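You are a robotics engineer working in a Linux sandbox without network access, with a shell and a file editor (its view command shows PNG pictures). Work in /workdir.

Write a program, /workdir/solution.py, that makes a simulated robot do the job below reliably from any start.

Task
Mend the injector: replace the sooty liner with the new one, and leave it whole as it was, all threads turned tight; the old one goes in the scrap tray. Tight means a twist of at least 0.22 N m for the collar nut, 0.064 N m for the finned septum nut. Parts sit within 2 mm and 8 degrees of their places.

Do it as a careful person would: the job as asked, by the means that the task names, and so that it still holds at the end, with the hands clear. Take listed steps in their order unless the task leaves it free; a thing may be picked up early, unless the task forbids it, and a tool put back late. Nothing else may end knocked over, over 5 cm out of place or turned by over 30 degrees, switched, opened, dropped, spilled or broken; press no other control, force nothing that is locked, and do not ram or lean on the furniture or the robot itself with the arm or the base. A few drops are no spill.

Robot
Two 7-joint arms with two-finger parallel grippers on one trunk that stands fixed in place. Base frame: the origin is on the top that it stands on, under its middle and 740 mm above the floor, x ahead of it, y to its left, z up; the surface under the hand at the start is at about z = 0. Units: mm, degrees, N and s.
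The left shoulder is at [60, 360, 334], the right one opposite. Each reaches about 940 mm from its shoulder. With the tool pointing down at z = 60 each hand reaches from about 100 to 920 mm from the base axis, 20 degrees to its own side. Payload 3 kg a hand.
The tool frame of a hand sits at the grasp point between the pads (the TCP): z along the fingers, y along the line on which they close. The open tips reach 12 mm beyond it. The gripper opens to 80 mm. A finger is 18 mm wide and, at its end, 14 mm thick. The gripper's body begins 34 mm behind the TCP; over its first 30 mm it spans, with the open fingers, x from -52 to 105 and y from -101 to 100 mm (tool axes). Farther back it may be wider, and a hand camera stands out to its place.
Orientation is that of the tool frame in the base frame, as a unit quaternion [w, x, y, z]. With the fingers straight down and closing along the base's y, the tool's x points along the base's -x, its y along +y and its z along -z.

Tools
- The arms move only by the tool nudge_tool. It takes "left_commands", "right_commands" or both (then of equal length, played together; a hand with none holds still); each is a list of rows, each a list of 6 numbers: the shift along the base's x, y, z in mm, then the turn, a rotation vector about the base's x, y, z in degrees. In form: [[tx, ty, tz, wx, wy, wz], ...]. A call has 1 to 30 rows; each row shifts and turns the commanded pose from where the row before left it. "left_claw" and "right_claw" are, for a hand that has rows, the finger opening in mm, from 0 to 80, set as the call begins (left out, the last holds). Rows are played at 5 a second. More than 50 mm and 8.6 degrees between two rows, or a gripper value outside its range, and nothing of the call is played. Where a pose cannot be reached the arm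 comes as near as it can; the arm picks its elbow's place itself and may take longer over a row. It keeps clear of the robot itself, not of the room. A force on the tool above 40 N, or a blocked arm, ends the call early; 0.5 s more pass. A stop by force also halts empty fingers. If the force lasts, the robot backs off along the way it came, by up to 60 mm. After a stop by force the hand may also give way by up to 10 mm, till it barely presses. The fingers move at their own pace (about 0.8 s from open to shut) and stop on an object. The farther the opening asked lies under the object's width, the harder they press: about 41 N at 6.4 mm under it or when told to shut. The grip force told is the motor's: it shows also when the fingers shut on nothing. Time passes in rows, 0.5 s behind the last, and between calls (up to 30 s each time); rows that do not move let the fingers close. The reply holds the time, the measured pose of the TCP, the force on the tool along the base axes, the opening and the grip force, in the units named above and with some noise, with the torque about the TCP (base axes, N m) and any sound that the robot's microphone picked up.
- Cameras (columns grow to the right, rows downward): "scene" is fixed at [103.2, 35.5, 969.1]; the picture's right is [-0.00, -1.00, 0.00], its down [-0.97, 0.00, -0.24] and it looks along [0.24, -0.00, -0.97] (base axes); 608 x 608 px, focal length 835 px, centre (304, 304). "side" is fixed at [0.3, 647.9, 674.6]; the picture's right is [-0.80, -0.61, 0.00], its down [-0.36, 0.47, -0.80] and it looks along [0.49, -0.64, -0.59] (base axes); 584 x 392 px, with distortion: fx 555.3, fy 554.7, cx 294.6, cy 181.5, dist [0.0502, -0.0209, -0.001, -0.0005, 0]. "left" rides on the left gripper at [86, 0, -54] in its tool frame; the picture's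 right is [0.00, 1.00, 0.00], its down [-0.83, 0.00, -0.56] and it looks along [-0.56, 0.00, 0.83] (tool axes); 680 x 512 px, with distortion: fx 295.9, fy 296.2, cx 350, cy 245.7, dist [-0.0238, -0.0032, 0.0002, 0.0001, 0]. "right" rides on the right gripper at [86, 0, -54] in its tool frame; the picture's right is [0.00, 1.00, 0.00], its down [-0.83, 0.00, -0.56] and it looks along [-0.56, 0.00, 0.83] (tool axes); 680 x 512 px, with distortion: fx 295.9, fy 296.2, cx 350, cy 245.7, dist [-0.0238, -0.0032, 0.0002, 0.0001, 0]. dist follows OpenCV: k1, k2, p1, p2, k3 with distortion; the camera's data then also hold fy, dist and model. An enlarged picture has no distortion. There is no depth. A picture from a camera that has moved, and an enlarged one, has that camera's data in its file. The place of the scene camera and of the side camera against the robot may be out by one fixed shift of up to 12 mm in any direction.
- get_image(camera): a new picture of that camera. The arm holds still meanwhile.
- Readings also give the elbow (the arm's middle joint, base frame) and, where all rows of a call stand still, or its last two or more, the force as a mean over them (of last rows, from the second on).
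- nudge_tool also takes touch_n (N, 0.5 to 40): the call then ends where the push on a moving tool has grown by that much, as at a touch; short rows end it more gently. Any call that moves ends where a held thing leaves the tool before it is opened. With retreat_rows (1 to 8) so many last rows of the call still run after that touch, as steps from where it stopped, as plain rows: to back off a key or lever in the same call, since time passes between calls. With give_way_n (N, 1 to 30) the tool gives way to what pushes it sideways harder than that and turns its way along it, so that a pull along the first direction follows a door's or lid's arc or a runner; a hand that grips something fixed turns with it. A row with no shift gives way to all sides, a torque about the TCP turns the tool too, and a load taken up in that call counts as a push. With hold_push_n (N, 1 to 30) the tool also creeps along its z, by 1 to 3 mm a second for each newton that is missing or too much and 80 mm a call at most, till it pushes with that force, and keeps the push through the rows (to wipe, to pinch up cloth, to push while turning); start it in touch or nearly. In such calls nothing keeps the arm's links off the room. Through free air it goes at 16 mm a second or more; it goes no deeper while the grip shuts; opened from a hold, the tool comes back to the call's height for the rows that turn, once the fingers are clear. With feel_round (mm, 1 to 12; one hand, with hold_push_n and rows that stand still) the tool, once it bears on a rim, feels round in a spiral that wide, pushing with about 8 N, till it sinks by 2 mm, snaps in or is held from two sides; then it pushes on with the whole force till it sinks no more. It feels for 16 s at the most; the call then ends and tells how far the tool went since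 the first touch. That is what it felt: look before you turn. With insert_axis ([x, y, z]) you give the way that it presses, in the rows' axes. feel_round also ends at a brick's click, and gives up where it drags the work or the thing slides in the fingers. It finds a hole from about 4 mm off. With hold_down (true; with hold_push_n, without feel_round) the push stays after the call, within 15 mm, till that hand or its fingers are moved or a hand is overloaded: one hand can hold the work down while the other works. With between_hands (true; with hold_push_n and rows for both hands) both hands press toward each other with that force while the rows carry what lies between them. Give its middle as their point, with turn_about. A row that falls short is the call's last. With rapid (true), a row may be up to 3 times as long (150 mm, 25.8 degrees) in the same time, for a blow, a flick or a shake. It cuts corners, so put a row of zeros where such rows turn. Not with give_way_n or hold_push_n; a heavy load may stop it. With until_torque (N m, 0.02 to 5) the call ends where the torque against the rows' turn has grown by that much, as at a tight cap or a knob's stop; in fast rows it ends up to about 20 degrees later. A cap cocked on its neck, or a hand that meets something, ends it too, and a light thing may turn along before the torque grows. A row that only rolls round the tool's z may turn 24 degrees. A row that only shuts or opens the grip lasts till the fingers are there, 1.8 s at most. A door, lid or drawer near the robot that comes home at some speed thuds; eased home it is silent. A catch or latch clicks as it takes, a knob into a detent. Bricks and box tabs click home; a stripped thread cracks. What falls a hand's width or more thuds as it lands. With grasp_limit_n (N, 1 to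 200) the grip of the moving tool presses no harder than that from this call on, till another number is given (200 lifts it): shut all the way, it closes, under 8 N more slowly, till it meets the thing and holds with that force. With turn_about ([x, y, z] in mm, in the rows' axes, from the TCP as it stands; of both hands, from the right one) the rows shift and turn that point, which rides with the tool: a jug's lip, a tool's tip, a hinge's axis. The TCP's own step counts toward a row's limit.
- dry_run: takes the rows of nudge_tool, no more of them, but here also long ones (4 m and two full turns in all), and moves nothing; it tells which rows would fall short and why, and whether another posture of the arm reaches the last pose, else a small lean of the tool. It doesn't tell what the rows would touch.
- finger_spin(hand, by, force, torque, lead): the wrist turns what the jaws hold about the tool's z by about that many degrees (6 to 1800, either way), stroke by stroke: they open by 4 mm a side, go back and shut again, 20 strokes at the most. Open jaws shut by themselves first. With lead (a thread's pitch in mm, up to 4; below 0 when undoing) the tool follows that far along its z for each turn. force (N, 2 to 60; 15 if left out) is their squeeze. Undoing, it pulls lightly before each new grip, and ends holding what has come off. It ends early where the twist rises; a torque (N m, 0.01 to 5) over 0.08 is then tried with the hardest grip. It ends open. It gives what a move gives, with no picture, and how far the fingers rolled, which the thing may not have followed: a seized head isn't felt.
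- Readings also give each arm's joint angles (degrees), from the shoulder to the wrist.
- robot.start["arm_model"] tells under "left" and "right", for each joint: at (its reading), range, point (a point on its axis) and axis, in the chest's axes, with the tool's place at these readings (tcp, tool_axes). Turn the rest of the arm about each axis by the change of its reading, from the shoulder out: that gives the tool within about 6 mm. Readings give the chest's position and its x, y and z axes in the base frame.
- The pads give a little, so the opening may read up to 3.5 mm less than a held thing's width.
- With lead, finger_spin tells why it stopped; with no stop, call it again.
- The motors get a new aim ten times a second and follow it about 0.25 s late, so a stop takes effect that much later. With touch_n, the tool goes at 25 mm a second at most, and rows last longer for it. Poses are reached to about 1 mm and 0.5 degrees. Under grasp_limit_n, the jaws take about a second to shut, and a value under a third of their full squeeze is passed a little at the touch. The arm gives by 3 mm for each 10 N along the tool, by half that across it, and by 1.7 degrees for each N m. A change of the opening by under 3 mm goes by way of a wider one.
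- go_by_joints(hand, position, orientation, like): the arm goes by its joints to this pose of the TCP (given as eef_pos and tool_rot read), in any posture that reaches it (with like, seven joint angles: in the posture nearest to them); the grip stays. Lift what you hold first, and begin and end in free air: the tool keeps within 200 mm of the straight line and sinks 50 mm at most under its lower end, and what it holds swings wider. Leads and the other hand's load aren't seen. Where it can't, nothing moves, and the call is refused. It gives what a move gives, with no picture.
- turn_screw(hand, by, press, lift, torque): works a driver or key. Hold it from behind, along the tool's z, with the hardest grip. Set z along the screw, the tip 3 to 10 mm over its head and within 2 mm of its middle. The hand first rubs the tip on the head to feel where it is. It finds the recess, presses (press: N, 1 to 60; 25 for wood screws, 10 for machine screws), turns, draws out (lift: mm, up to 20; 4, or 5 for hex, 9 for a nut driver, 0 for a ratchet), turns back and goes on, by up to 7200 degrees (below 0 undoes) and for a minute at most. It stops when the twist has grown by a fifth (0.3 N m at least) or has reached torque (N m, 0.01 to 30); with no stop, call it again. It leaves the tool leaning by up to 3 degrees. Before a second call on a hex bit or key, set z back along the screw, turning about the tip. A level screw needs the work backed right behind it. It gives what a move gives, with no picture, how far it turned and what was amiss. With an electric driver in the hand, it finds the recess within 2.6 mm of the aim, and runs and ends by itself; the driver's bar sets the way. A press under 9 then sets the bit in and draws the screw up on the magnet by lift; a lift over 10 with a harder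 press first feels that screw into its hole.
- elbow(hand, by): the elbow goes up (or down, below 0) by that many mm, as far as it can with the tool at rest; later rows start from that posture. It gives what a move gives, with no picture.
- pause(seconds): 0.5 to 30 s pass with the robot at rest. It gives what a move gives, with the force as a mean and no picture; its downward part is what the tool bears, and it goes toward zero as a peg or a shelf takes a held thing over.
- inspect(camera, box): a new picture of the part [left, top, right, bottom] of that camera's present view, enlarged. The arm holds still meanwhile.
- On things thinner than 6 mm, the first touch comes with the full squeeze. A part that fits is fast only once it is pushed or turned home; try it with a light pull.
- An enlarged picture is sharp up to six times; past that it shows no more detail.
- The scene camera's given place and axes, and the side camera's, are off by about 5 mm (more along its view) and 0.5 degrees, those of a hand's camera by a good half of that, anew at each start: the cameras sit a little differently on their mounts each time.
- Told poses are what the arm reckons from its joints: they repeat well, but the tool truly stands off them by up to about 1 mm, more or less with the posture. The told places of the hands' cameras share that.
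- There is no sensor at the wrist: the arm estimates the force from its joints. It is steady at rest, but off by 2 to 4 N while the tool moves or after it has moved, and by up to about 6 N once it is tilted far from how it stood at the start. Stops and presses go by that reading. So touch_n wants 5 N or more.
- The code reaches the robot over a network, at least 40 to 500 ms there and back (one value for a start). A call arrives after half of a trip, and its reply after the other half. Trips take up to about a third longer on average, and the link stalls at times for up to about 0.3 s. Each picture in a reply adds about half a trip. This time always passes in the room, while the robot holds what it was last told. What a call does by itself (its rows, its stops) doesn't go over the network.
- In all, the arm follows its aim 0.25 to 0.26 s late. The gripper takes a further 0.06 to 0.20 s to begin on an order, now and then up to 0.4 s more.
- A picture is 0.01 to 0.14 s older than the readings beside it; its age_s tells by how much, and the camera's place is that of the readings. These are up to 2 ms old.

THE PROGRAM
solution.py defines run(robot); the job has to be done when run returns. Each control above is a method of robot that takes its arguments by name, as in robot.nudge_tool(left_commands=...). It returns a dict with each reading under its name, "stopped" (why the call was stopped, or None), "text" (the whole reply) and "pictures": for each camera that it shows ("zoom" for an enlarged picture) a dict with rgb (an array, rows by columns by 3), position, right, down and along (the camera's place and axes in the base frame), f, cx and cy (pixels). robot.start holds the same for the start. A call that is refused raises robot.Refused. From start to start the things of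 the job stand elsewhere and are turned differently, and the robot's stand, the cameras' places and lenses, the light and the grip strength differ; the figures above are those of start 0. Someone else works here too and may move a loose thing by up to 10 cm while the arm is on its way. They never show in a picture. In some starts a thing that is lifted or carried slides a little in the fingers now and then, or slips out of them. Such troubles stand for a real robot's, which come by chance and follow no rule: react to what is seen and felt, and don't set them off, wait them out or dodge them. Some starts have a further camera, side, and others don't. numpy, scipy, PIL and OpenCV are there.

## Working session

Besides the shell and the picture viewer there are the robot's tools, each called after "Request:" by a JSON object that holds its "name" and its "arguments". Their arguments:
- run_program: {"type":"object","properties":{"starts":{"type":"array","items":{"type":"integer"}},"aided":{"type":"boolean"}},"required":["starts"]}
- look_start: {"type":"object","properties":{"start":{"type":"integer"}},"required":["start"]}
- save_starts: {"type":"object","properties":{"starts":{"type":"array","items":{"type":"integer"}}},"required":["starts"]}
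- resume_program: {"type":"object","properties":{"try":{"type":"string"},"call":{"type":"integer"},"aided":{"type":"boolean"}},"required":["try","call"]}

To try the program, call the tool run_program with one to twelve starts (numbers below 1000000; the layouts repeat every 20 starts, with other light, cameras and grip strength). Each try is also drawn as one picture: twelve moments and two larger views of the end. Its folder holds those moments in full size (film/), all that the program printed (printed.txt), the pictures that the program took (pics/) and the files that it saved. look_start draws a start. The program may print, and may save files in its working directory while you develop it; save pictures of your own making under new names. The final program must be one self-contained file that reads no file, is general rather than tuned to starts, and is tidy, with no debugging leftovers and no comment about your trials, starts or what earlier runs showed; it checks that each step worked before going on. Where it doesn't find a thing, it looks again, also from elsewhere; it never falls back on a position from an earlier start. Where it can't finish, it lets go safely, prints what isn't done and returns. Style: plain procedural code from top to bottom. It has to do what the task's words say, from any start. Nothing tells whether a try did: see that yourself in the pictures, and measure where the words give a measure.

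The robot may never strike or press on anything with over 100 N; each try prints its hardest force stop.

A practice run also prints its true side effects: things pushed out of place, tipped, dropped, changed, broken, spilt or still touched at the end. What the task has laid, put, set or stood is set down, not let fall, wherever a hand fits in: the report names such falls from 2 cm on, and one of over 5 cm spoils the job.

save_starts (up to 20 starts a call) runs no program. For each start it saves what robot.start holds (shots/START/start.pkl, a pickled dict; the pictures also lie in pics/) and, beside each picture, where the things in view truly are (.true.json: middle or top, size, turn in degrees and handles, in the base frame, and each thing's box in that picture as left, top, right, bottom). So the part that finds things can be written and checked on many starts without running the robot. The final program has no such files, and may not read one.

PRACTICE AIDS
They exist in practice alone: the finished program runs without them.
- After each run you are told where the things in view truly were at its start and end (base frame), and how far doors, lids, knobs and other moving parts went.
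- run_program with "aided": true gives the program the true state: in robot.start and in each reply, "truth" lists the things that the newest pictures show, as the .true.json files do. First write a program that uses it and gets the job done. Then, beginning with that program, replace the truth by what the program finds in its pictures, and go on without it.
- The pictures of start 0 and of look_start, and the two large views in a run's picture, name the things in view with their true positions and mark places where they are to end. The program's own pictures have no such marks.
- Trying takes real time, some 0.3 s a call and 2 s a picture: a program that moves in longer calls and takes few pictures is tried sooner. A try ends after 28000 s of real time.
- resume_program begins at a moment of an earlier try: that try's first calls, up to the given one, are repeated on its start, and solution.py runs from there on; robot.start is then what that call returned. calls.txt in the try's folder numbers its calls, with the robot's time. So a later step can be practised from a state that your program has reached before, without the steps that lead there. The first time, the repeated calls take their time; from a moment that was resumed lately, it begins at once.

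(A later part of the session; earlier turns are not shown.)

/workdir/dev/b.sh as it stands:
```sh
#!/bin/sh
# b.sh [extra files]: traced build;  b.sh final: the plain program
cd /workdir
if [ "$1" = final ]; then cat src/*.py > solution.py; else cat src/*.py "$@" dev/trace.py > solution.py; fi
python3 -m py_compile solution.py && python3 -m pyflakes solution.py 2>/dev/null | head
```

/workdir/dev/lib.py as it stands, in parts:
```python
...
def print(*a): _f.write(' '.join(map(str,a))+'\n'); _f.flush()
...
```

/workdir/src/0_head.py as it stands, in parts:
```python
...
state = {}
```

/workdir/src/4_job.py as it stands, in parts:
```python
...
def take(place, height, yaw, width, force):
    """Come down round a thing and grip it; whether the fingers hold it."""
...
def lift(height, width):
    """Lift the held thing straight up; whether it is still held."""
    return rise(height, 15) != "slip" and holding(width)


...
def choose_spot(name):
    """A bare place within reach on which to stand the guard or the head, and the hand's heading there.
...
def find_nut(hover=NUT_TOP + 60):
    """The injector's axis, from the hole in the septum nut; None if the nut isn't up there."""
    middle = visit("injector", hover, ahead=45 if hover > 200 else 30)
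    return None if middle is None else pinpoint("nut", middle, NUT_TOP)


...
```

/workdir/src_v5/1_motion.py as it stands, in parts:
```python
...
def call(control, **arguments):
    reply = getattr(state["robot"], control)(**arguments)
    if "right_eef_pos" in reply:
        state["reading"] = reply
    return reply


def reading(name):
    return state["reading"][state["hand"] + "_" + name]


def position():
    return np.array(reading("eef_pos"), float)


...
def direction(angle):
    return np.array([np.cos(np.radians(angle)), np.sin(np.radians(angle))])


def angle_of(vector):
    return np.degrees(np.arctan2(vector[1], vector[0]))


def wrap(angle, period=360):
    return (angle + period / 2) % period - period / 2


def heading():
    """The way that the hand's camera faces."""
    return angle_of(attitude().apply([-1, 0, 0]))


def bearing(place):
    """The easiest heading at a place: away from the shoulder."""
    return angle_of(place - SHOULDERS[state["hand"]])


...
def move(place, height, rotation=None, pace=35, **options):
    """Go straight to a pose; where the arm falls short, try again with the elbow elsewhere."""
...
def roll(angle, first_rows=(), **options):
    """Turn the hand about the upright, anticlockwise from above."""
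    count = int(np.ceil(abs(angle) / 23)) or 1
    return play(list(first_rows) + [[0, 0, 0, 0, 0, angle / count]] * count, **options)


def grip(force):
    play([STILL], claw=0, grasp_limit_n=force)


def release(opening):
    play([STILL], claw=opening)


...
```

Request:
{"name": "run_program", "arguments": {"starts": [700,701,702,703,704,705,706,707,708,709,710,711]}}

```text
start 700: the program ran to its end; ended at 397 s after 244 calls; force stops 0; side effects: none; picture: runs/048_start700/film.png
truly, at the start (base frame, mm): injector base middle [385.0, 111.0, 42.0], turned -110.0 degrees; liner middle [348.0, 290.0, 47.0], turned -90.0 degrees; injector head middle [385.0, 111.0, 102.0], turned -110.0 degrees; collar nut middle [385.0, 111.0, 83.0], turned -110.0 degrees; finned septum nut middle [385.0, 111.0, 123.0], turned -110.0 degrees; heat guard middle [385.0, 111.0, 77.0], turned -110.0 degrees; scrap tray top [327.0, -129.0, 4.0], turned -74.0 degrees; injector leaflet middle [601.0, 98.0, 133.0], turned -83.0 degrees; new liner stand middle [340.0, 290.0, 21.0], turned -90.0 degrees; green wipes box middle [630.0, 485.0, 40.0], turned -82.0 degrees; scrap tray middle [327.0, -129.0, 11.0], turned -74.0 degrees; purple glove carton middle [630.0, -285.0, 35.0], turned -96.0 degrees
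truly, at the end (base frame, mm): injector base middle [385.0, 111.0, 42.0], turned -111.0 degrees; liner middle [385.0, 112.0, 61.0], turned -102.0 degrees; injector head middle [385.0, 112.0, 102.0], turned -111.0 degrees; collar nut middle [385.0, 111.0, 83.0], turned -106.0 degrees; finned septum nut middle [385.0, 112.0, 123.0], turned -111.0 degrees; heat guard middle [385.0, 111.0, 77.0], turned -110.0 degrees; sooty liner middle [326.0, -126.0, 8.0], turned 6.0 degrees; scrap tray top [329.0, -133.0, 4.0], turned -74.0 degrees; green wipes box middle [630.0, 485.0, 40.0], turned -82.0 degrees
The injector is mended.

start 701: the program ran to its end; ended at 364 s after 244 calls; force stops 0; side effects: none; picture: runs/048_start701/film.png
truly, at the start (base frame, mm): injector base middle [240.0, 44.0, 42.0], turned -70.0 degrees; liner middle [331.0, 220.0, 47.0], turned -88.0 degrees; collar nut middle [240.0, 44.0, 83.0], turned -70.0 degrees; finned septum nut middle [240.0, 44.0, 123.0], turned -70.0 degrees; heat guard middle [240.0, 44.0, 77.0], turned -70.0 degrees; scrap tray top [322.0, -175.0, 4.0], turned -122.0 degrees; injector leaflet middle [593.0, 50.0, 133.0], turned -101.0 degrees; purple glove carton middle [630.0, -335.0, 35.0], turned -96.0 degrees; green wipes box middle [630.0, 435.0, 40.0], turned -82.0 degrees; new liner stand middle [323.0, 220.0, 21.0], turned -88.0 degrees; scrap tray middle [322.0, -175.0, 11.0], turned -122.0 degrees
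truly, at the end (base frame, mm): injector base middle [240.0, 43.0, 42.0], turned -71.0 degrees; liner middle [241.0, 43.0, 61.0], turned -88.0 degrees; collar nut middle [240.0, 43.0, 83.0], turned -65.0 degrees; finned septum nut middle [240.0, 43.0, 123.0], turned -72.0 degrees; heat guard middle [240.0, 43.0, 77.0], turned -70.0 degrees; sooty liner middle [322.0, -172.0, 8.0], turned -40.0 degrees; scrap tray top [320.0, -178.0, 4.0], turned -122.0 degrees; purple glove carton middle [630.0, -335.0, 35.0], turned -96.0 degrees; green wipes box middle [630.0, 435.0, 40.0], turned -82.0 degrees
The injector is mended.

start 702: the program ran to its end; ended at 409 s after 262 calls; force stops 0; side effects: none; picture: runs/048_start702/film.png
truly, at the start (base frame, mm): injector base middle [276.0, 74.0, 42.0], turned -116.0 degrees; liner middle [294.0, 261.0, 47.0], turned -77.0 degrees; collar nut middle [276.0, 74.0, 83.0], turned -116.0 degrees; finned septum nut middle [276.0, 74.0, 123.0], turned -116.0 degrees; heat guard middle [276.0, 74.0, 77.0], turned -116.0 degrees; scrap tray top [266.0, -115.0, 4.0], turned -101.0 degrees; green wipes box middle [580.0, 485.0, 40.0], turned -82.0 degrees; injector leaflet middle [571.0, 119.0, 133.0], turned -88.0 degrees; purple glove carton middle [580.0, -285.0, 35.0], turned -96.0 degrees; new liner stand middle [286.0, 259.0, 21.0], turned -77.0 degrees; scrap tray middle [266.0, -115.0, 11.0], turned -101.0 degrees
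truly, at the end (base frame, mm): injector base middle [275.0, 73.0, 42.0], turned -116.0 degrees; liner middle [275.0, 73.0, 61.0], turned -84.0 degrees; collar nut middle [275.0, 73.0, 83.0], turned -109.0 degrees; finned septum nut middle [274.0, 73.0, 123.0], turned -117.0 degrees; heat guard middle [275.0, 73.0, 77.0], turned -116.0 degrees; sooty liner middle [269.0, -113.0, 8.0], turned -14.0 degrees; scrap tray top [266.0, -117.0, 4.0], turned -101.0 degrees; green wipes box middle [580.0, 485.0, 40.0], turned -82.0 degrees; purple glove carton middle [580.0, -285.0, 35.0], turned -96.0 degrees
The injector is mended.

start 703: the program ran to its end; ended at 399 s after 244 calls; force stops 0; side effects: none; picture: runs/048_start703/film.png
truly, at the start (base frame, mm): injector base middle [334.0, 61.0, 42.0], turned -94.0 degrees; liner middle [229.0, 225.0, 47.0], turned -90.0 degrees; collar nut middle [334.0, 61.0, 83.0], turned -94.0 degrees; finned septum nut middle [334.0, 61.0, 123.0], turned -94.0 degrees; heat guard middle [334.0, 61.0, 77.0], turned -94.0 degrees; scrap tray top [239.0, -138.0, 4.0], turned -121.0 degrees; injector leaflet middle [520.0, 3.0, 133.0], turned -86.0 degrees; purple glove carton middle [530.0, -335.0, 35.0], turned -96.0 degrees; green wipes box middle [530.0, 435.0, 40.0], turned -82.0 degrees; scrap tray middle [239.0, -138.0, 11.0], turned -121.0 degrees
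truly, at the end (base frame, mm): injector base middle [334.0, 61.0, 42.0], turned -94.0 degrees; collar nut middle [334.0, 61.0, 83.0], turned -82.0 degrees; finned septum nut middle [333.0, 61.0, 123.0], turned -95.0 degrees; heat guard middle [334.0, 61.0, 77.0], turned -95.0 degrees; sooty liner middle [239.0, -136.0, 8.0], turned -34.0 degrees; scrap tray top [238.0, -140.0, 4.0], turned -121.0 degrees; green wipes box middle [530.0, 435.0, 40.0], turned -82.0 degrees; purple glove carton middle [530.0, -335.0, 35.0], turned -96.0 degrees
truly, parts that move: white mailer right inner wall turns from 90 (shut) to 0 (open) degrees: 0 at the start, 0 to 0 on the way, 0 at the end
The injector is mended.

start 704: the program ran to its end; ended at 392 s after 246 calls; force stops 0; side effects: none; picture: runs/048_start704/film.png
truly, at the start (base frame, mm): injector base middle [350.0, -13.0, 42.0], turned -65.0 degrees; liner middle [288.0, 182.0, 47.0], turned -89.0 degrees; collar nut middle [350.0, -13.0, 83.0], turned -65.0 degrees; finned septum nut middle [350.0, -13.0, 123.0], turned -65.0 degrees; heat guard middle [350.0, -13.0, 77.0], turned -65.0 degrees; scrap tray top [269.0, -203.0, 4.0], turned -96.0 degrees; injector leaflet middle [569.0, 13.0, 133.0], turned -93.0 degrees; purple glove carton middle [580.0, -385.0, 35.0], turned -96.0 degrees; scrap tray middle [269.0, -203.0, 11.0], turned -96.0 degrees; green wipes box middle [580.0, 385.0, 40.0], turned -82.0 degrees
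truly, at the end (base frame, mm): injector base middle [349.0, -14.0, 42.0], turned -65.0 degrees; liner middle [349.0, -14.0, 61.0], turned -146.0 degrees; collar nut middle [349.0, -14.0, 83.0], turned -61.0 degrees; finned septum nut middle [349.0, -13.0, 123.0], turned -66.0 degrees; heat guard middle [349.0, -14.0, 77.0], turned -65.0 degrees; sooty liner middle [268.0, -204.0, 8.0], turned -7.0 degrees; scrap tray top [268.0, -204.0, 4.0], turned -96.0 degrees; purple glove carton middle [580.0, -385.0, 35.0], turned -96.0 degrees; green wipes box middle [580.0, 385.0, 40.0], turned -82.0 degrees
The injector is mended.

start 705: the program ran to its end; ended at 434 s after 246 calls; force stops 0; side effects: none; picture: runs/048_start705/film.png
truly, at the start (base frame, mm): injector base middle [332.0, -74.0, 42.0], turned -49.0 degrees; liner middle [339.0, 118.0, 47.0], turned -74.0 degrees; collar nut middle [332.0, -74.0, 83.0], turned -49.0 degrees; finned septum nut middle [332.0, -74.0, 123.0], turned -49.0 degrees; heat guard middle [332.0, -74.0, 77.0], turned -49.0 degrees; scrap tray top [348.0, -262.0, 4.0], turned -103.0 degrees; injector leaflet middle [604.0, -18.0, 133.0], turned -86.0 degrees; purple glove carton middle [630.0, -435.0, 35.0], turned -96.0 degrees; scrap tray middle [348.0, -262.0, 11.0], turned -103.0 degrees; new liner stand middle [331.0, 116.0, 21.0], turned -74.0 degrees; green wipes box middle [630.0, 335.0, 40.0], turned -82.0 degrees
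truly, at the end (base frame, mm): injector base middle [332.0, -74.0, 42.0], turned -50.0 degrees; liner middle [332.0, -74.0, 61.0], turned -90.0 degrees; collar nut middle [332.0, -74.0, 83.0], turned -40.0 degrees; finned septum nut middle [333.0, -75.0, 123.0], turned -51.0 degrees; heat guard middle [332.0, -74.0, 77.0], turned -50.0 degrees; sooty liner middle [349.0, -259.0, 8.0], turned -12.0 degrees; scrap tray top [347.0, -265.0, 4.0], turned -103.0 degrees; purple glove carton middle [630.0, -435.0, 35.0], turned -96.0 degrees
The injector is mended.

start 706: the program ran to its end; ended at 367 s after 245 calls; force stops 0; side effects: none; picture: runs/048_start706/film.png
truly, at the start (base frame, mm): injector base middle [248.0, 70.0, 42.0], turned -128.0 degrees; liner middle [198.0, 240.0, 47.0], turned -90.0 degrees; finned septum nut middle [248.0, 70.0, 123.0], turned -128.0 degrees; heat guard middle [248.0, 70.0, 77.0], turned -128.0 degrees; scrap tray top [203.0, -150.0, 4.0], turned -86.0 degrees; green wipes box middle [480.0, 435.0, 40.0], turned -82.0 degrees; injector leaflet middle [464.0, 57.0, 133.0], turned -87.0 degrees; purple glove carton middle [480.0, -335.0, 35.0], turned -96.0 degrees
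truly, at the end (base frame, mm): injector base middle [248.0, 70.0, 42.0], turned -128.0 degrees; liner middle [247.0, 69.0, 61.0], turned -127.0 degrees; collar nut middle [248.0, 70.0, 83.0], turned -107.0 degrees; finned septum nut middle [247.0, 70.0, 123.0], turned -128.0 degrees; heat guard middle [248.0, 70.0, 77.0], turned -128.0 degrees; sooty liner middle [202.0, -148.0, 8.0], turned -166.0 degrees; scrap tray top [203.0, -152.0, 4.0], turned -85.0 degrees; green wipes box middle [480.0, 435.0, 40.0], turned -82.0 degrees; purple glove carton middle [480.0, -335.0, 35.0], turned -96.0 degrees; centrifuge stop key middle [352.0, 854.0, 166.0], slid to -0.0 (shut 0.0, open 2.0)
truly, parts that move: centrifuge stop key slides from 0 (shut) to 2 (open) mm: -0 at the start, -0 to -0 on the way, -0 at the end
The injector is mended.

start 707: the program ran to its end; ended at 390 s after 244 calls; force stops 0; side effects: none; picture: runs/048_start707/film.png
truly, at the start (base frame, mm): injector base middle [327.0, 115.0, 42.0], turned -118.0 degrees; liner middle [304.0, 278.0, 47.0], turned -88.0 degrees; collar nut middle [327.0, 115.0, 83.0], turned -118.0 degrees; finned septum nut middle [327.0, 115.0, 123.0], turned -118.0 degrees; heat guard middle [327.0, 115.0, 77.0], turned -118.0 degrees; scrap tray top [287.0, -90.0, 4.0], turned -80.0 degrees; green wipes box middle [580.0, 485.0, 40.0], turned -82.0 degrees; injector leaflet middle [555.0, 99.0, 133.0], turned -95.0 degrees; new liner stand middle [296.0, 278.0, 21.0], turned -88.0 degrees; purple glove carton middle [580.0, -285.0, 35.0], turned -96.0 degrees
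truly, at the end (base frame, mm): injector base middle [327.0, 115.0, 42.0], turned -118.0 degrees; liner middle [326.0, 116.0, 61.0], turned -96.0 degrees; collar nut middle [327.0, 115.0, 83.0], turned -109.0 degrees; finned septum nut middle [326.0, 116.0, 123.0], turned -118.0 degrees; heat guard middle [327.0, 115.0, 77.0], turned -119.0 degrees; sooty liner middle [287.0, -87.0, 8.0], turned 0.0 degrees; scrap tray top [288.0, -92.0, 4.0], turned -80.0 degrees; green wipes box middle [580.0, 485.0, 40.0], turned -82.0 degrees; purple glove carton middle [580.0, -285.0, 35.0], turned -96.0 degrees
The injector is mended.

start 708: the program ran to its end; ended at 480 s after 244 calls; force stops 0; side effects: none; picture: runs/048_start708/film.png
truly, at the start (base frame, mm): injector base middle [284.0, 65.0, 42.0], turned -150.0 degrees; liner middle [353.0, 262.0, 47.0], turned -63.0 degrees; collar nut middle [284.0, 65.0, 83.0], turned -150.0 degrees; finned septum nut middle [284.0, 65.0, 123.0], turned -150.0 degrees; heat guard middle [284.0, 65.0, 77.0], turned -150.0 degrees; scrap tray top [345.0, -124.0, 4.0], turned -109.0 degrees; injector leaflet middle [621.0, 173.0, 133.0], turned -90.0 degrees; green wipes box middle [630.0, 485.0, 40.0], turned -82.0 degrees; new liner stand middle [346.0, 259.0, 21.0], turned -63.0 degrees; purple glove carton middle [630.0, -285.0, 35.0], turned -96.0 degrees; scrap tray middle [345.0, -124.0, 11.0], turned -109.0 degrees
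truly, at the end (base frame, mm): injector base middle [284.0, 65.0, 42.0], turned -150.0 degrees; liner middle [284.0, 65.0, 61.0], turned -66.0 degrees; collar nut middle [284.0, 65.0, 83.0], turned -138.0 degrees; finned septum nut middle [284.0, 65.0, 123.0], turned -150.0 degrees; heat guard middle [284.0, 65.0, 77.0], turned -149.0 degrees; sooty liner middle [344.0, -122.0, 8.0], turned 164.0 degrees; scrap tray top [344.0, -126.0, 4.0], turned -109.0 degrees; green wipes box middle [630.0, 485.0, 40.0], turned -82.0 degrees
The injector is mended.

start 709: the program ran to its end; ended at 411 s after 244 calls; force stops 0; side effects: none; picture: runs/048_start709/film.png
truly, at the start (base frame, mm): injector base middle [320.0, 96.0, 42.0], turned -111.0 degrees; liner middle [335.0, 274.0, 47.0], turned -93.0 degrees; injector head middle [320.0, 96.0, 102.0], turned -111.0 degrees; collar nut middle [320.0, 96.0, 83.0], turned -111.0 degrees; finned septum nut middle [320.0, 96.0, 123.0], turned -111.0 degrees; heat guard middle [320.0, 96.0, 77.0], turned -111.0 degrees; scrap tray top [342.0, -89.0, 4.0], turned -88.0 degrees; injector leaflet middle [591.0, 159.0, 133.0], turned -93.0 degrees; purple glove carton middle [630.0, -285.0, 35.0], turned -96.0 degrees; scrap tray middle [342.0, -89.0, 11.0], turned -88.0 degrees; new liner stand middle [327.0, 275.0, 21.0], turned -93.0 degrees; green wipes box middle [630.0, 485.0, 40.0], turned -82.0 degrees
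truly, at the end (base frame, mm): injector base middle [320.0, 96.0, 42.0], turned -112.0 degrees; liner middle [320.0, 96.0, 61.0], turned -100.0 degrees; injector head middle [320.0, 96.0, 102.0], turned -113.0 degrees; collar nut middle [320.0, 96.0, 83.0], turned -116.0 degrees; finned septum nut middle [320.0, 96.0, 123.0], turned -113.0 degrees; heat guard middle [320.0, 96.0, 77.0], turned -112.0 degrees; sooty liner middle [343.0, -87.0, 8.0], turned -8.0 degrees; scrap tray top [341.0, -91.0, 4.0], turned -88.0 degrees; green wipes box middle [630.0, 485.0, 40.0], turned -82.0 degrees
The injector is mended.

start 710: the program ran to its end; ended at 375 s after 244 calls; force stops 0; side effects: none; picture: runs/048_start710/film.png
truly, at the start (base frame, mm): injector base middle [309.0, 67.0, 42.0], turned -60.0 degrees; liner middle [298.0, 240.0, 47.0], turned -90.0 degrees; finned septum nut middle [309.0, 67.0, 123.0], turned -60.0 degrees; heat guard middle [309.0, 67.0, 77.0], turned -60.0 degrees; scrap tray top [304.0, -121.0, 4.0], turned -97.0 degrees; injector leaflet middle [565.0, 47.0, 133.0], turned -89.0 degrees; purple glove carton middle [580.0, -335.0, 35.0], turned -96.0 degrees; green wipes box middle [580.0, 435.0, 40.0], turned -82.0 degrees
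truly, at the end (base frame, mm): injector base middle [309.0, 67.0, 42.0], turned -60.0 degrees; liner middle [309.0, 66.0, 61.0], turned -100.0 degrees; collar nut middle [309.0, 67.0, 83.0], turned -51.0 degrees; finned septum nut middle [309.0, 66.0, 123.0], turned -60.0 degrees; heat guard middle [309.0, 67.0, 77.0], turned -61.0 degrees; sooty liner middle [304.0, -119.0, 8.0], turned -9.0 degrees; scrap tray top [305.0, -125.0, 4.0], turned -97.0 degrees; purple glove carton middle [580.0, -335.0, 35.0], turned -96.0 degrees; green wipes box middle [580.0, 435.0, 40.0], turned -82.0 degrees; centrifuge stop key middle [452.0, 854.0, 166.0], slid to -0.0 (shut 0.0, open 2.0)
truly, parts that move: centrifuge stop key slides from 0 (shut) to 2 (open) mm: -0 at the start, -0 to -0 on the way, -0 at the end
The injector is mended.

start 711: the program ran to its end; ended at 386 s after 244 calls; force stops 0; side effects: none; picture: runs/048_start711/film.png
truly, at the start (base frame, mm): injector base middle [198.0, -42.0, 42.0], turned -123.0 degrees; liner middle [234.0, 130.0, 47.0], turned -91.0 degrees; collar nut middle [198.0, -42.0, 83.0], turned -123.0 degrees; finned septum nut middle [198.0, -42.0, 123.0], turned -123.0 degrees; heat guard middle [198.0, -42.0, 77.0], turned -123.0 degrees; scrap tray top [234.0, -248.0, 4.0], turned -79.0 degrees; injector leaflet middle [502.0, -107.0, 133.0], turned -84.0 degrees; purple glove carton middle [530.0, -435.0, 35.0], turned -96.0 degrees; scrap tray middle [234.0, -248.0, 11.0], turned -79.0 degrees
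truly, at the end (base frame, mm): injector base middle [197.0, -43.0, 42.0], turned -123.0 degrees; liner middle [197.0, -43.0, 61.0], turned -96.0 degrees; collar nut middle [197.0, -43.0, 83.0], turned -107.0 degrees; finned septum nut middle [198.0, -44.0, 123.0], turned -124.0 degrees; heat guard middle [197.0, -43.0, 77.0], turned -123.0 degrees; sooty liner middle [234.0, -248.0, 8.0], turned -178.0 degrees; scrap tray top [234.0, -249.0, 4.0], turned -79.0 degrees; purple glove carton middle [530.0, -435.0, 35.0], turned -96.0 degrees; green wipes box middle [530.0, 335.0, 40.0], turned -82.0 degrees
The injector is mended.
```

```bash
cd /workdir; ls runs/048_start701 runs/048_start701/film | head -40; for r in 046_start621 048_start701 048_start709 048_start706; do echo == $r; sed -n '/> tighten_collar/,/> tighten_septum/p' runs/$r/log.txt | sed -e 's/ j=\[[^]]*\]//' -e 's/, /,/g' | tail -9 | cut -c1-330; done
```

```text
runs/048_start701:
calls.txt
film
film.png
log.pkl
log.txt
pics
printed.txt
solution.py
states.pkl

runs/048_start701/film:
00_0s.png
01_22s.png
02_40s.png
03_64s.png
04_83s.png
05_108s.png
06_129s.png
07_161s.png
08_190s.png
09_235s.png
10_301s.png
11_364s.png
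== 046_start621
  #200 t=269.9 r [0.0,0.0,0.0,89.9] -> p=[238.3,44.2,99.8] y=86.6 F=[-0.8,-1.4,0.6] Tz=-0.07 o=42.2 g=0.1  
  #201 t=295.9 r [0,0,0,0]{'hand': 'right','by': 540,'force': 26,'torque': 0.3,'lead': 1.3} -> p=[239.7,43.6,99.3] y=144.3 F=[-1.4,-1.5,-0.7] Tz=-0.02 o=51.2 g=0.0 STOP:t the wrist rose to the torque asked for ['fingers rolled: 175.0','strokes: 4','stopped: the twist at the wrist rose to the torque asked for']
 < spun_tight = True
 > stroke 66.12 20 -5 30 33
  #202 t=297.1 r [0.0,0.0,0.0,-58.1] -> p=[239.6,43.1,99.3] y=85.4 F=[-1.3,-0.5,2.2] Tz=-0.02 o=51.2 g=0.0  
  #203 t=298.6 r [0.0,0.0,0.0,0.0]{'grasp_limit_n': 30,'claw': 0} -> p=[239.5,43.2,99.3] y=86.2 F=[-0.3,-0.8,1.6] Tz=-0.07 o=32.6 g=30.1  
  #204 t=299.6 r [0.0,0.0,0.0,-25.0] -> p=[239.4,43.3,99.0] y=61.0 F=[-2.0,-1.6,1.6] Tz=-0.01 o=32.6 g=29.6  
  #205 t=301.1 r [0.0,0.0,0.0,0.0]{'claw': 42} -> p=[239.4,43.3,99.0] y=61.0 F=[-1.7,-0.8,0.4] Tz=-0.09 o=41.6 g=0.0  
> tighten_septum_nut
== 048_start701
  #200 t=273.5 r [0.0,0.0,0.0,90.2] -> p=[240.3,44.7,100.0] y=86.4 F=[0.1,1.0,-0.2] Tz=-0.21 o=41.8 g=0.1  
  #201 t=300.7 r [0,0,0,0]{'hand': 'right','by': 540,'force': 26,'torque': 0.3,'lead': 1.3} -> p=[240.6,44.8,99.1] y=111.3 F=[0.6,0.3,-0.2] Tz=-0.21 o=51.5 g=0.0 STOP:t the wrist rose to the torque asked for ['fingers rolled: 182.0','strokes: 4','stopped: the twist at the wrist rose to the torque asked for']
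 < spun_tight = True
 > stroke 65.92 20 -5 30 33
  #202 t=301.7 r [0.0,0.0,0.0,-25.4] -> p=[240.9,44.8,98.9] y=85.9 F=[-0.4,-0.4,0.3] Tz=-0.07 o=51.5 g=0.1  
  #203 t=303.8 r [0.0,0.0,0.0,0.0]{'grasp_limit_n': 30,'claw': 0} -> p=[240.4,44.8,98.9] y=86.0 F=[-0.4,0.3,1.2] Tz=-0.05 o=32.8 g=32.0  
  #204 t=304.8 r [0.0,0.0,0.0,-25.0] -> p=[240.7,45.0,98.8] y=61.8 F=[0.5,0.1,-0.3] Tz=0.33 o=33.2 g=31.5  
  #205 t=306.0 r [0.0,0.0,0.0,0.0]{'claw': 42} -> p=[240.7,45.0,98.8] y=61.2 F=[1.1,0.6,0.6] Tz=-0.09 o=42.1 g=0.1  
> tighten_septum_nut
== 048_start709
  #200 t=311.5 r [0.0,0.0,0.0,90.0] -> p=[320.7,97.6,100.5] y=80.8 F=[-0.7,-0.5,0.6] Tz=-0.14 o=42.4 g=0.0  
  #201 t=338.2 r [0,0,0,0]{'hand': 'right','by': 540,'force': 26,'torque': 0.3,'lead': 1.3} -> p=[320.4,97.0,99.6] y=77.5 F=[-0.8,-0.6,0.1] Tz=-0.2 o=51.2 g=0.0 STOP:t the wrist rose to the torque asked for ['fingers rolled: 164.0','strokes: 4','stopped: the twist at the wrist rose to the torque asked for']
 < spun_tight = True
 > stroke 60.27 20 -5 30 33
  #202 t=339.2 r [0.0,0.0,0.0,2.8] -> p=[320.4,97.0,99.5] y=80.7 F=[-1.1,0.3,0.6] Tz=-0.19 o=51.2 g=0.1  
  #203 t=340.8 r [0.0,0.0,0.0,0.0]{'grasp_limit_n': 30,'claw': 0} -> p=[320.4,97.0,99.4] y=80.7 F=[-1.2,0.1,0.8] Tz=-0.07 o=32.8 g=29.9  
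  #204 t=341.9 r [0.0,0.0,0.0,-25.0] -> p=[320.5,97.1,99.4] y=55.7 F=[-1.6,-1.0,0.8] Tz=-0.18 o=33.1 g=31.3  
  #205 t=343.2 r [0.0,0.0,0.0,0.0]{'claw': 42} -> p=[320.5,97.1,99.3] y=55.7 F=[-1.9,-0.5,0.8] Tz=-0.19 o=41.9 g=0.1  
> tighten_septum_nut
== 048_start706
  #201 t=272.4 r [0.0,0.0,0.0,90.0] -> p=[247.1,71.4,100.9] y=87.0 F=[0.7,-0.5,-0.3] Tz=0.08 o=41.8 g=0.1  
  #202 t=300.0 r [0,0,0,0]{'hand': 'right','by': 540,'force': 26,'torque': 0.3,'lead': 1.3} -> p=[247.6,70.0,100.3] y=125.7 F=[-0.6,-0.3,0.1] Tz=0.14 o=51.4 g=0.0 STOP:t the wrist rose to the torque asked for ['fingers rolled: 185.0','strokes: 4','stopped: the twist at the wrist rose to the torque asked for']
 < spun_tight = True
 > stroke 66.57 20 -5 30 33
  #203 t=300.9 r [0.0,0.0,0.0,-39.2] -> p=[247.8,70.0,100.2] y=85.9 F=[-0.3,0.3,0.6] Tz=0.07 o=51.4 g=0.2  
  #204 t=302.1 r [0.0,0.0,0.0,0.0]{'grasp_limit_n': 30,'claw': 0} -> p=[247.6,70.0,100.2] y=86.2 F=[-1.8,0.3,2.2] Tz=0.06 o=32.9 g=32.4  
  #205 t=303.1 r [0.0,0.0,0.0,-25.0] -> p=[247.6,70.1,100.3] y=61.3 F=[-0.9,0.2,1.4] Tz=-0.1 o=32.6 g=31.7  
  #206 t=304.3 r [0.0,0.0,0.0,0.0]{'claw': 42} -> p=[247.6,70.1,100.2] y=61.3 F=[-0.6,-0.8,0.8] Tz=-0.01 o=42.2 g=0.1  
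> tighten_septum_nut
```

```bash
cd /workdir && cat dev/x7.py; ls -d runs/03[3-9]*; for d in runs/039_start*; do echo $d; cat $d/printed.txt | head -40; done
```

```text
def yaws(tag):
    r=state['robot'].get_image(camera='right')
    T={t['name']:t for t in r['truth']}
    b=T['injector base']['yaw']
    print(tag,'base',b,'rel',[round(wrap(T[n]['yaw']-b)) for n in('injector head','collar nut','finned septum nut') if n in T])
def st(a,f):
    grip(f); g=reading('gripper_force'); roll(a); release(44); roll(-a); yaws('%d %.1fN'%(a,g))
def x7():
    yaws('start'); y=heading()
    for f in (12,15,18,21,24): st(15,f)
    st(20,30)
    for f in (8,8,8,12,16,20,24,30,30,40): st(-25,f)
    st(45,40)
    for tq in (0.15,0.22,0.28):
        r=call('finger_spin',hand='right',by=70,force=26,torque=tq,lead=1.3); release(44); roll(wrap(y-heading()))
        yaws('spin %.2f %s'%(tq,(r['stopped'] or '')[:50]))
runs/033_start408
runs/034_start408
runs/035_start408
runs/036_start0
runs/037_start0
runs/038_start600
runs/038_start603
runs/038_start606
runs/038_start607
runs/038_start609
runs/038_start611
runs/038_start612
runs/038_start613
runs/038_start615
runs/038_start616
runs/038_start617
runs/038_start619
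runs/039_start617
runs/039_start617
start base -133.0 rel [0, 20, 0]
15 11.2N base -132.0 rel [-1, 20, -1]
15 14.2N base -132.0 rel [-1, 20, -1]
15 16.6N base -132.0 rel [-1, 21, -1]
15 20.0N base -132.0 rel [-1, 31, -1]
15 23.1N base -132.0 rel [-1, 46, -1]
20 28.5N base -132.0 rel [-1, 66, -1]
-25 6.3N base -132.0 rel [-1, 44, -1]
-25 8.3N base -132.0 rel [-1, 36, -1]
-25 5.6N base -132.0 rel [-1, 33, -1]
-25 11.2N base -132.0 rel [-1, 31, -1]
-25 13.8N base -132.0 rel [-1, 29, -1]
-25 20.0N base -132.0 rel [-1, 26, -1]
-25 22.5N base -132.0 rel [-1, 23, -1]
-25 28.7N base -132.0 rel [-1, 17, -1]
-25 29.2N base -133.0 rel [-1, 17, -1]
-25 28.8N base -133.0 rel [-1, 17, -1]
45 28.9N base -133.0 rel [-1, 63, -1]
spin 0.15 the twist at the wrist rose to the torque asked fo base -133.0 rel [-1, 34, -1]
spin 0.22 the twist at the wrist rose to the torque asked fo base -133.0 rel [-1, 26, -1]
spin 0.28 the twist at the wrist rose to the torque asked fo base -133.0 rel [-1, 20, -1]
The injector is mended.
```

```bash
cd /workdir && cat > dev/x9.py <<'E'

def yaws(tag):
    r=state['robot'].get_image(camera='right')
    T={t['name']:t for t in r['truth']}
    b=T['injector base']['yaw']
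    print(tag,'base',b,'rel',[round(wrap(T[n]['yaw']-b)) for n in('injector head','collar nut','finned septum nut') if n in T])
def st(a,f):
    grip(f); g=reading('gripper_force'); roll(a); release(44); roll(-a); yaws('%d %.1fN'%(a,g))
def x9():
    roll(25); yaws('start'); y=heading()
    for f in (14,18,22,26,30,30,40): st(-25,f)
    st(55,45)
    for tq in (0.15,0.22,0.28):
        r=call('finger_spin',hand='right',by=70,force=26,torque=tq,lead=1.3); release(44); roll(wrap(y-heading()))
        yaws('spin %.2f %s'%(tq,(r['stopped'] or '')[:50]))
E
python3 dev/rm.py '[x9]' 046_start621:205 048_start706:206 048_start709:205 dev/x9.py
```

```text
[(239.4, 43.3, 99.0), (247.6, 70.1, 100.2), (320.5, 97.1, 99.3)]
```

Request:
{"name": "resume_program", "arguments": {"try": "046_start621", "call": 205, "aided": true}}

```text
start 621: the program ran to its end; ended at 388 s after 54 calls; force stops 0; side effects: none; picture: runs/049_start621/film.png
truly, at the start (base frame, mm): injector base middle [240.0, 44.0, 42.0], turned -70.0 degrees; liner middle [331.0, 220.0, 47.0], turned -88.0 degrees; collar nut middle [240.0, 44.0, 83.0], turned -70.0 degrees; finned septum nut middle [240.0, 44.0, 123.0], turned -70.0 degrees; heat guard middle [240.0, 44.0, 77.0], turned -70.0 degrees; scrap tray top [322.0, -175.0, 4.0], turned -122.0 degrees; purple glove carton middle [630.0, -335.0, 35.0], turned -96.0 degrees; injector leaflet middle [593.0, 50.0, 133.0], turned -101.0 degrees; new liner stand middle [323.0, 220.0, 21.0], turned -88.0 degrees; scrap tray middle [322.0, -175.0, 11.0], turned -122.0 degrees; green wipes box middle [630.0, 435.0, 40.0], turned -82.0 degrees
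truly, at the end (base frame, mm): injector base middle [239.0, 43.0, 42.0], turned -70.0 degrees; liner middle [239.0, 44.0, 61.0], turned -84.0 degrees; injector head middle [239.0, 43.0, 102.0], turned -71.0 degrees; collar nut middle [239.0, 43.0, 83.0], turned -41.0 degrees; finned septum nut middle [239.0, 43.0, 123.0], turned -71.0 degrees; heat guard middle [359.0, 59.0, 37.0], turned -82.0 degrees; sooty liner middle [325.0, -172.0, 8.0], turned -33.0 degrees; scrap tray top [321.0, -177.0, 4.0], turned -122.0 degrees; new liner stand middle [323.0, 220.0, 21.0], turned -88.0 degrees; scrap tray middle [321.0, -177.0, 11.0], turned -122.0 degrees; injector leaflet middle [593.0, 50.0, 133.0], turned -101.0 degrees; green wipes box middle [630.0, 435.0, 40.0], turned -82.0 degrees
start base -70.0 rel [-1, 22, -1]
-25 11.3N base -70.0 rel [-1, 22, -1]
-25 18.9N base -70.0 rel [-1, 22, -1]
-25 22.3N base -70.0 rel [-1, 22, -1]
-25 25.1N base -70.0 rel [-1, 22, -1]
-25 30.1N base -70.0 rel [-1, 21, -1]
-25 29.5N base -70.0 rel [-1, 21, -1]
-25 37.8N base -70.0 rel [-1, 18, -1]
55 37.9N base -70.0 rel [-1, 73, -1]
spin 0.15 the twist at the wrist rose to the torque asked fo base -70.0 rel [-1, 38, -1]
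spin 0.22 the twist at the wrist rose to the torque asked fo base -70.0 rel [-1, 29, -1]
spin 0.28 the twist at the wrist rose to the torque asked fo base -70.0 rel [-1, 29, -1]
The injector is mended.
```

Request:
{"name": "resume_program", "arguments": {"try": "048_start709", "call": 205, "aided": true}}

```text
start 709: the program ran to its end; ended at 441 s after 54 calls; force stops 0; side effects: none; picture: runs/050_start709/film.png
truly, at the start (base frame, mm): injector base middle [320.0, 96.0, 42.0], turned -111.0 degrees; liner middle [335.0, 274.0, 47.0], turned -93.0 degrees; injector head middle [320.0, 96.0, 102.0], turned -111.0 degrees; collar nut middle [320.0, 96.0, 83.0], turned -111.0 degrees; finned septum nut middle [320.0, 96.0, 123.0], turned -111.0 degrees; heat guard middle [320.0, 96.0, 77.0], turned -111.0 degrees; scrap tray top [342.0, -89.0, 4.0], turned -88.0 degrees; injector leaflet middle [591.0, 159.0, 133.0], turned -93.0 degrees; purple glove carton middle [630.0, -285.0, 35.0], turned -96.0 degrees; scrap tray middle [342.0, -89.0, 11.0], turned -88.0 degrees; new liner stand middle [327.0, 275.0, 21.0], turned -93.0 degrees; green wipes box middle [630.0, 485.0, 40.0], turned -82.0 degrees
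truly, at the end (base frame, mm): injector base middle [320.0, 96.0, 42.0], turned -113.0 degrees; liner middle [320.0, 96.0, 61.0], turned -102.0 degrees; injector head middle [320.0, 96.0, 102.0], turned -114.0 degrees; collar nut middle [320.0, 96.0, 83.0], turned -113.0 degrees; finned septum nut middle [320.0, 96.0, 123.0], turned -114.0 degrees; heat guard middle [429.0, 69.0, 37.0], turned -148.0 degrees; scrap tray top [341.0, -91.0, 4.0], turned -88.0 degrees; new liner stand middle [328.0, 274.0, 21.0], turned -93.0 degrees; scrap tray middle [341.0, -91.0, 11.0], turned -88.0 degrees; injector leaflet middle [591.0, 159.0, 133.0], turned -93.0 degrees; green wipes box middle [630.0, 485.0, 40.0], turned -82.0 degrees
start base -112.0 rel [0, -4, 0]
-25 13.9N base -112.0 rel [-1, -4, -1]
-25 17.0N base -112.0 rel [-1, -4, -1]
-25 19.1N base -112.0 rel [-1, -5, -1]
-25 23.1N base -113.0 rel [0, -4, 0]
-25 30.8N base -113.0 rel [-1, -5, -1]
-25 29.9N base -113.0 rel [-1, -5, -1]
-25 34.1N base -113.0 rel [-1, -6, -1]
55 33.8N base -113.0 rel [-1, 50, -1]
spin 0.15 the twist at the wrist rose to the torque asked fo base -113.0 rel [-1, 11, -1]
spin 0.22 the twist at the wrist rose to the torque asked fo base -113.0 rel [-1, 2, -1]
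spin 0.28 the twist at the wrist rose to the torque asked fo base -113.0 rel [-1, 0, -1]
The injector is mended.
```

```bash
cd /workdir && cat > dev/x10.py <<'E'

import random
def x10():
    random.seed(int(state['reading']['left_eef_pos'][0]*100+position()[1]*10)+_SEED)
    axis=find_nut(); spot=choose_spot('guard'); state['grips']['guard']=(bearing(axis),state['plates']['injector'][1])
    take(axis,104,bearing(axis),50,25); lift(random.choice([207,216]),50)
    d=random.uniform(4,42); way=angle_of(spot[0]-axis) if random.random()<0.6 else bearing(axis)
    move(axis+d*direction(way),position()[2]); release(reading('opening')+8)
    call('pause',seconds=2); print('d=%.0f way %.0f'%(d,way))
    if np.linalg.norm(position()[:2]-axis)>30: state['parked']['guard']=(position()[:2],heading())
    release(80)
_SEED=0
def job(): return [('ready',get_ready),('x',x10),('off',take_guard_off),('on',fit_guard)]
E
dev/b.sh dev/x10.py
```

```text
(no output)
```

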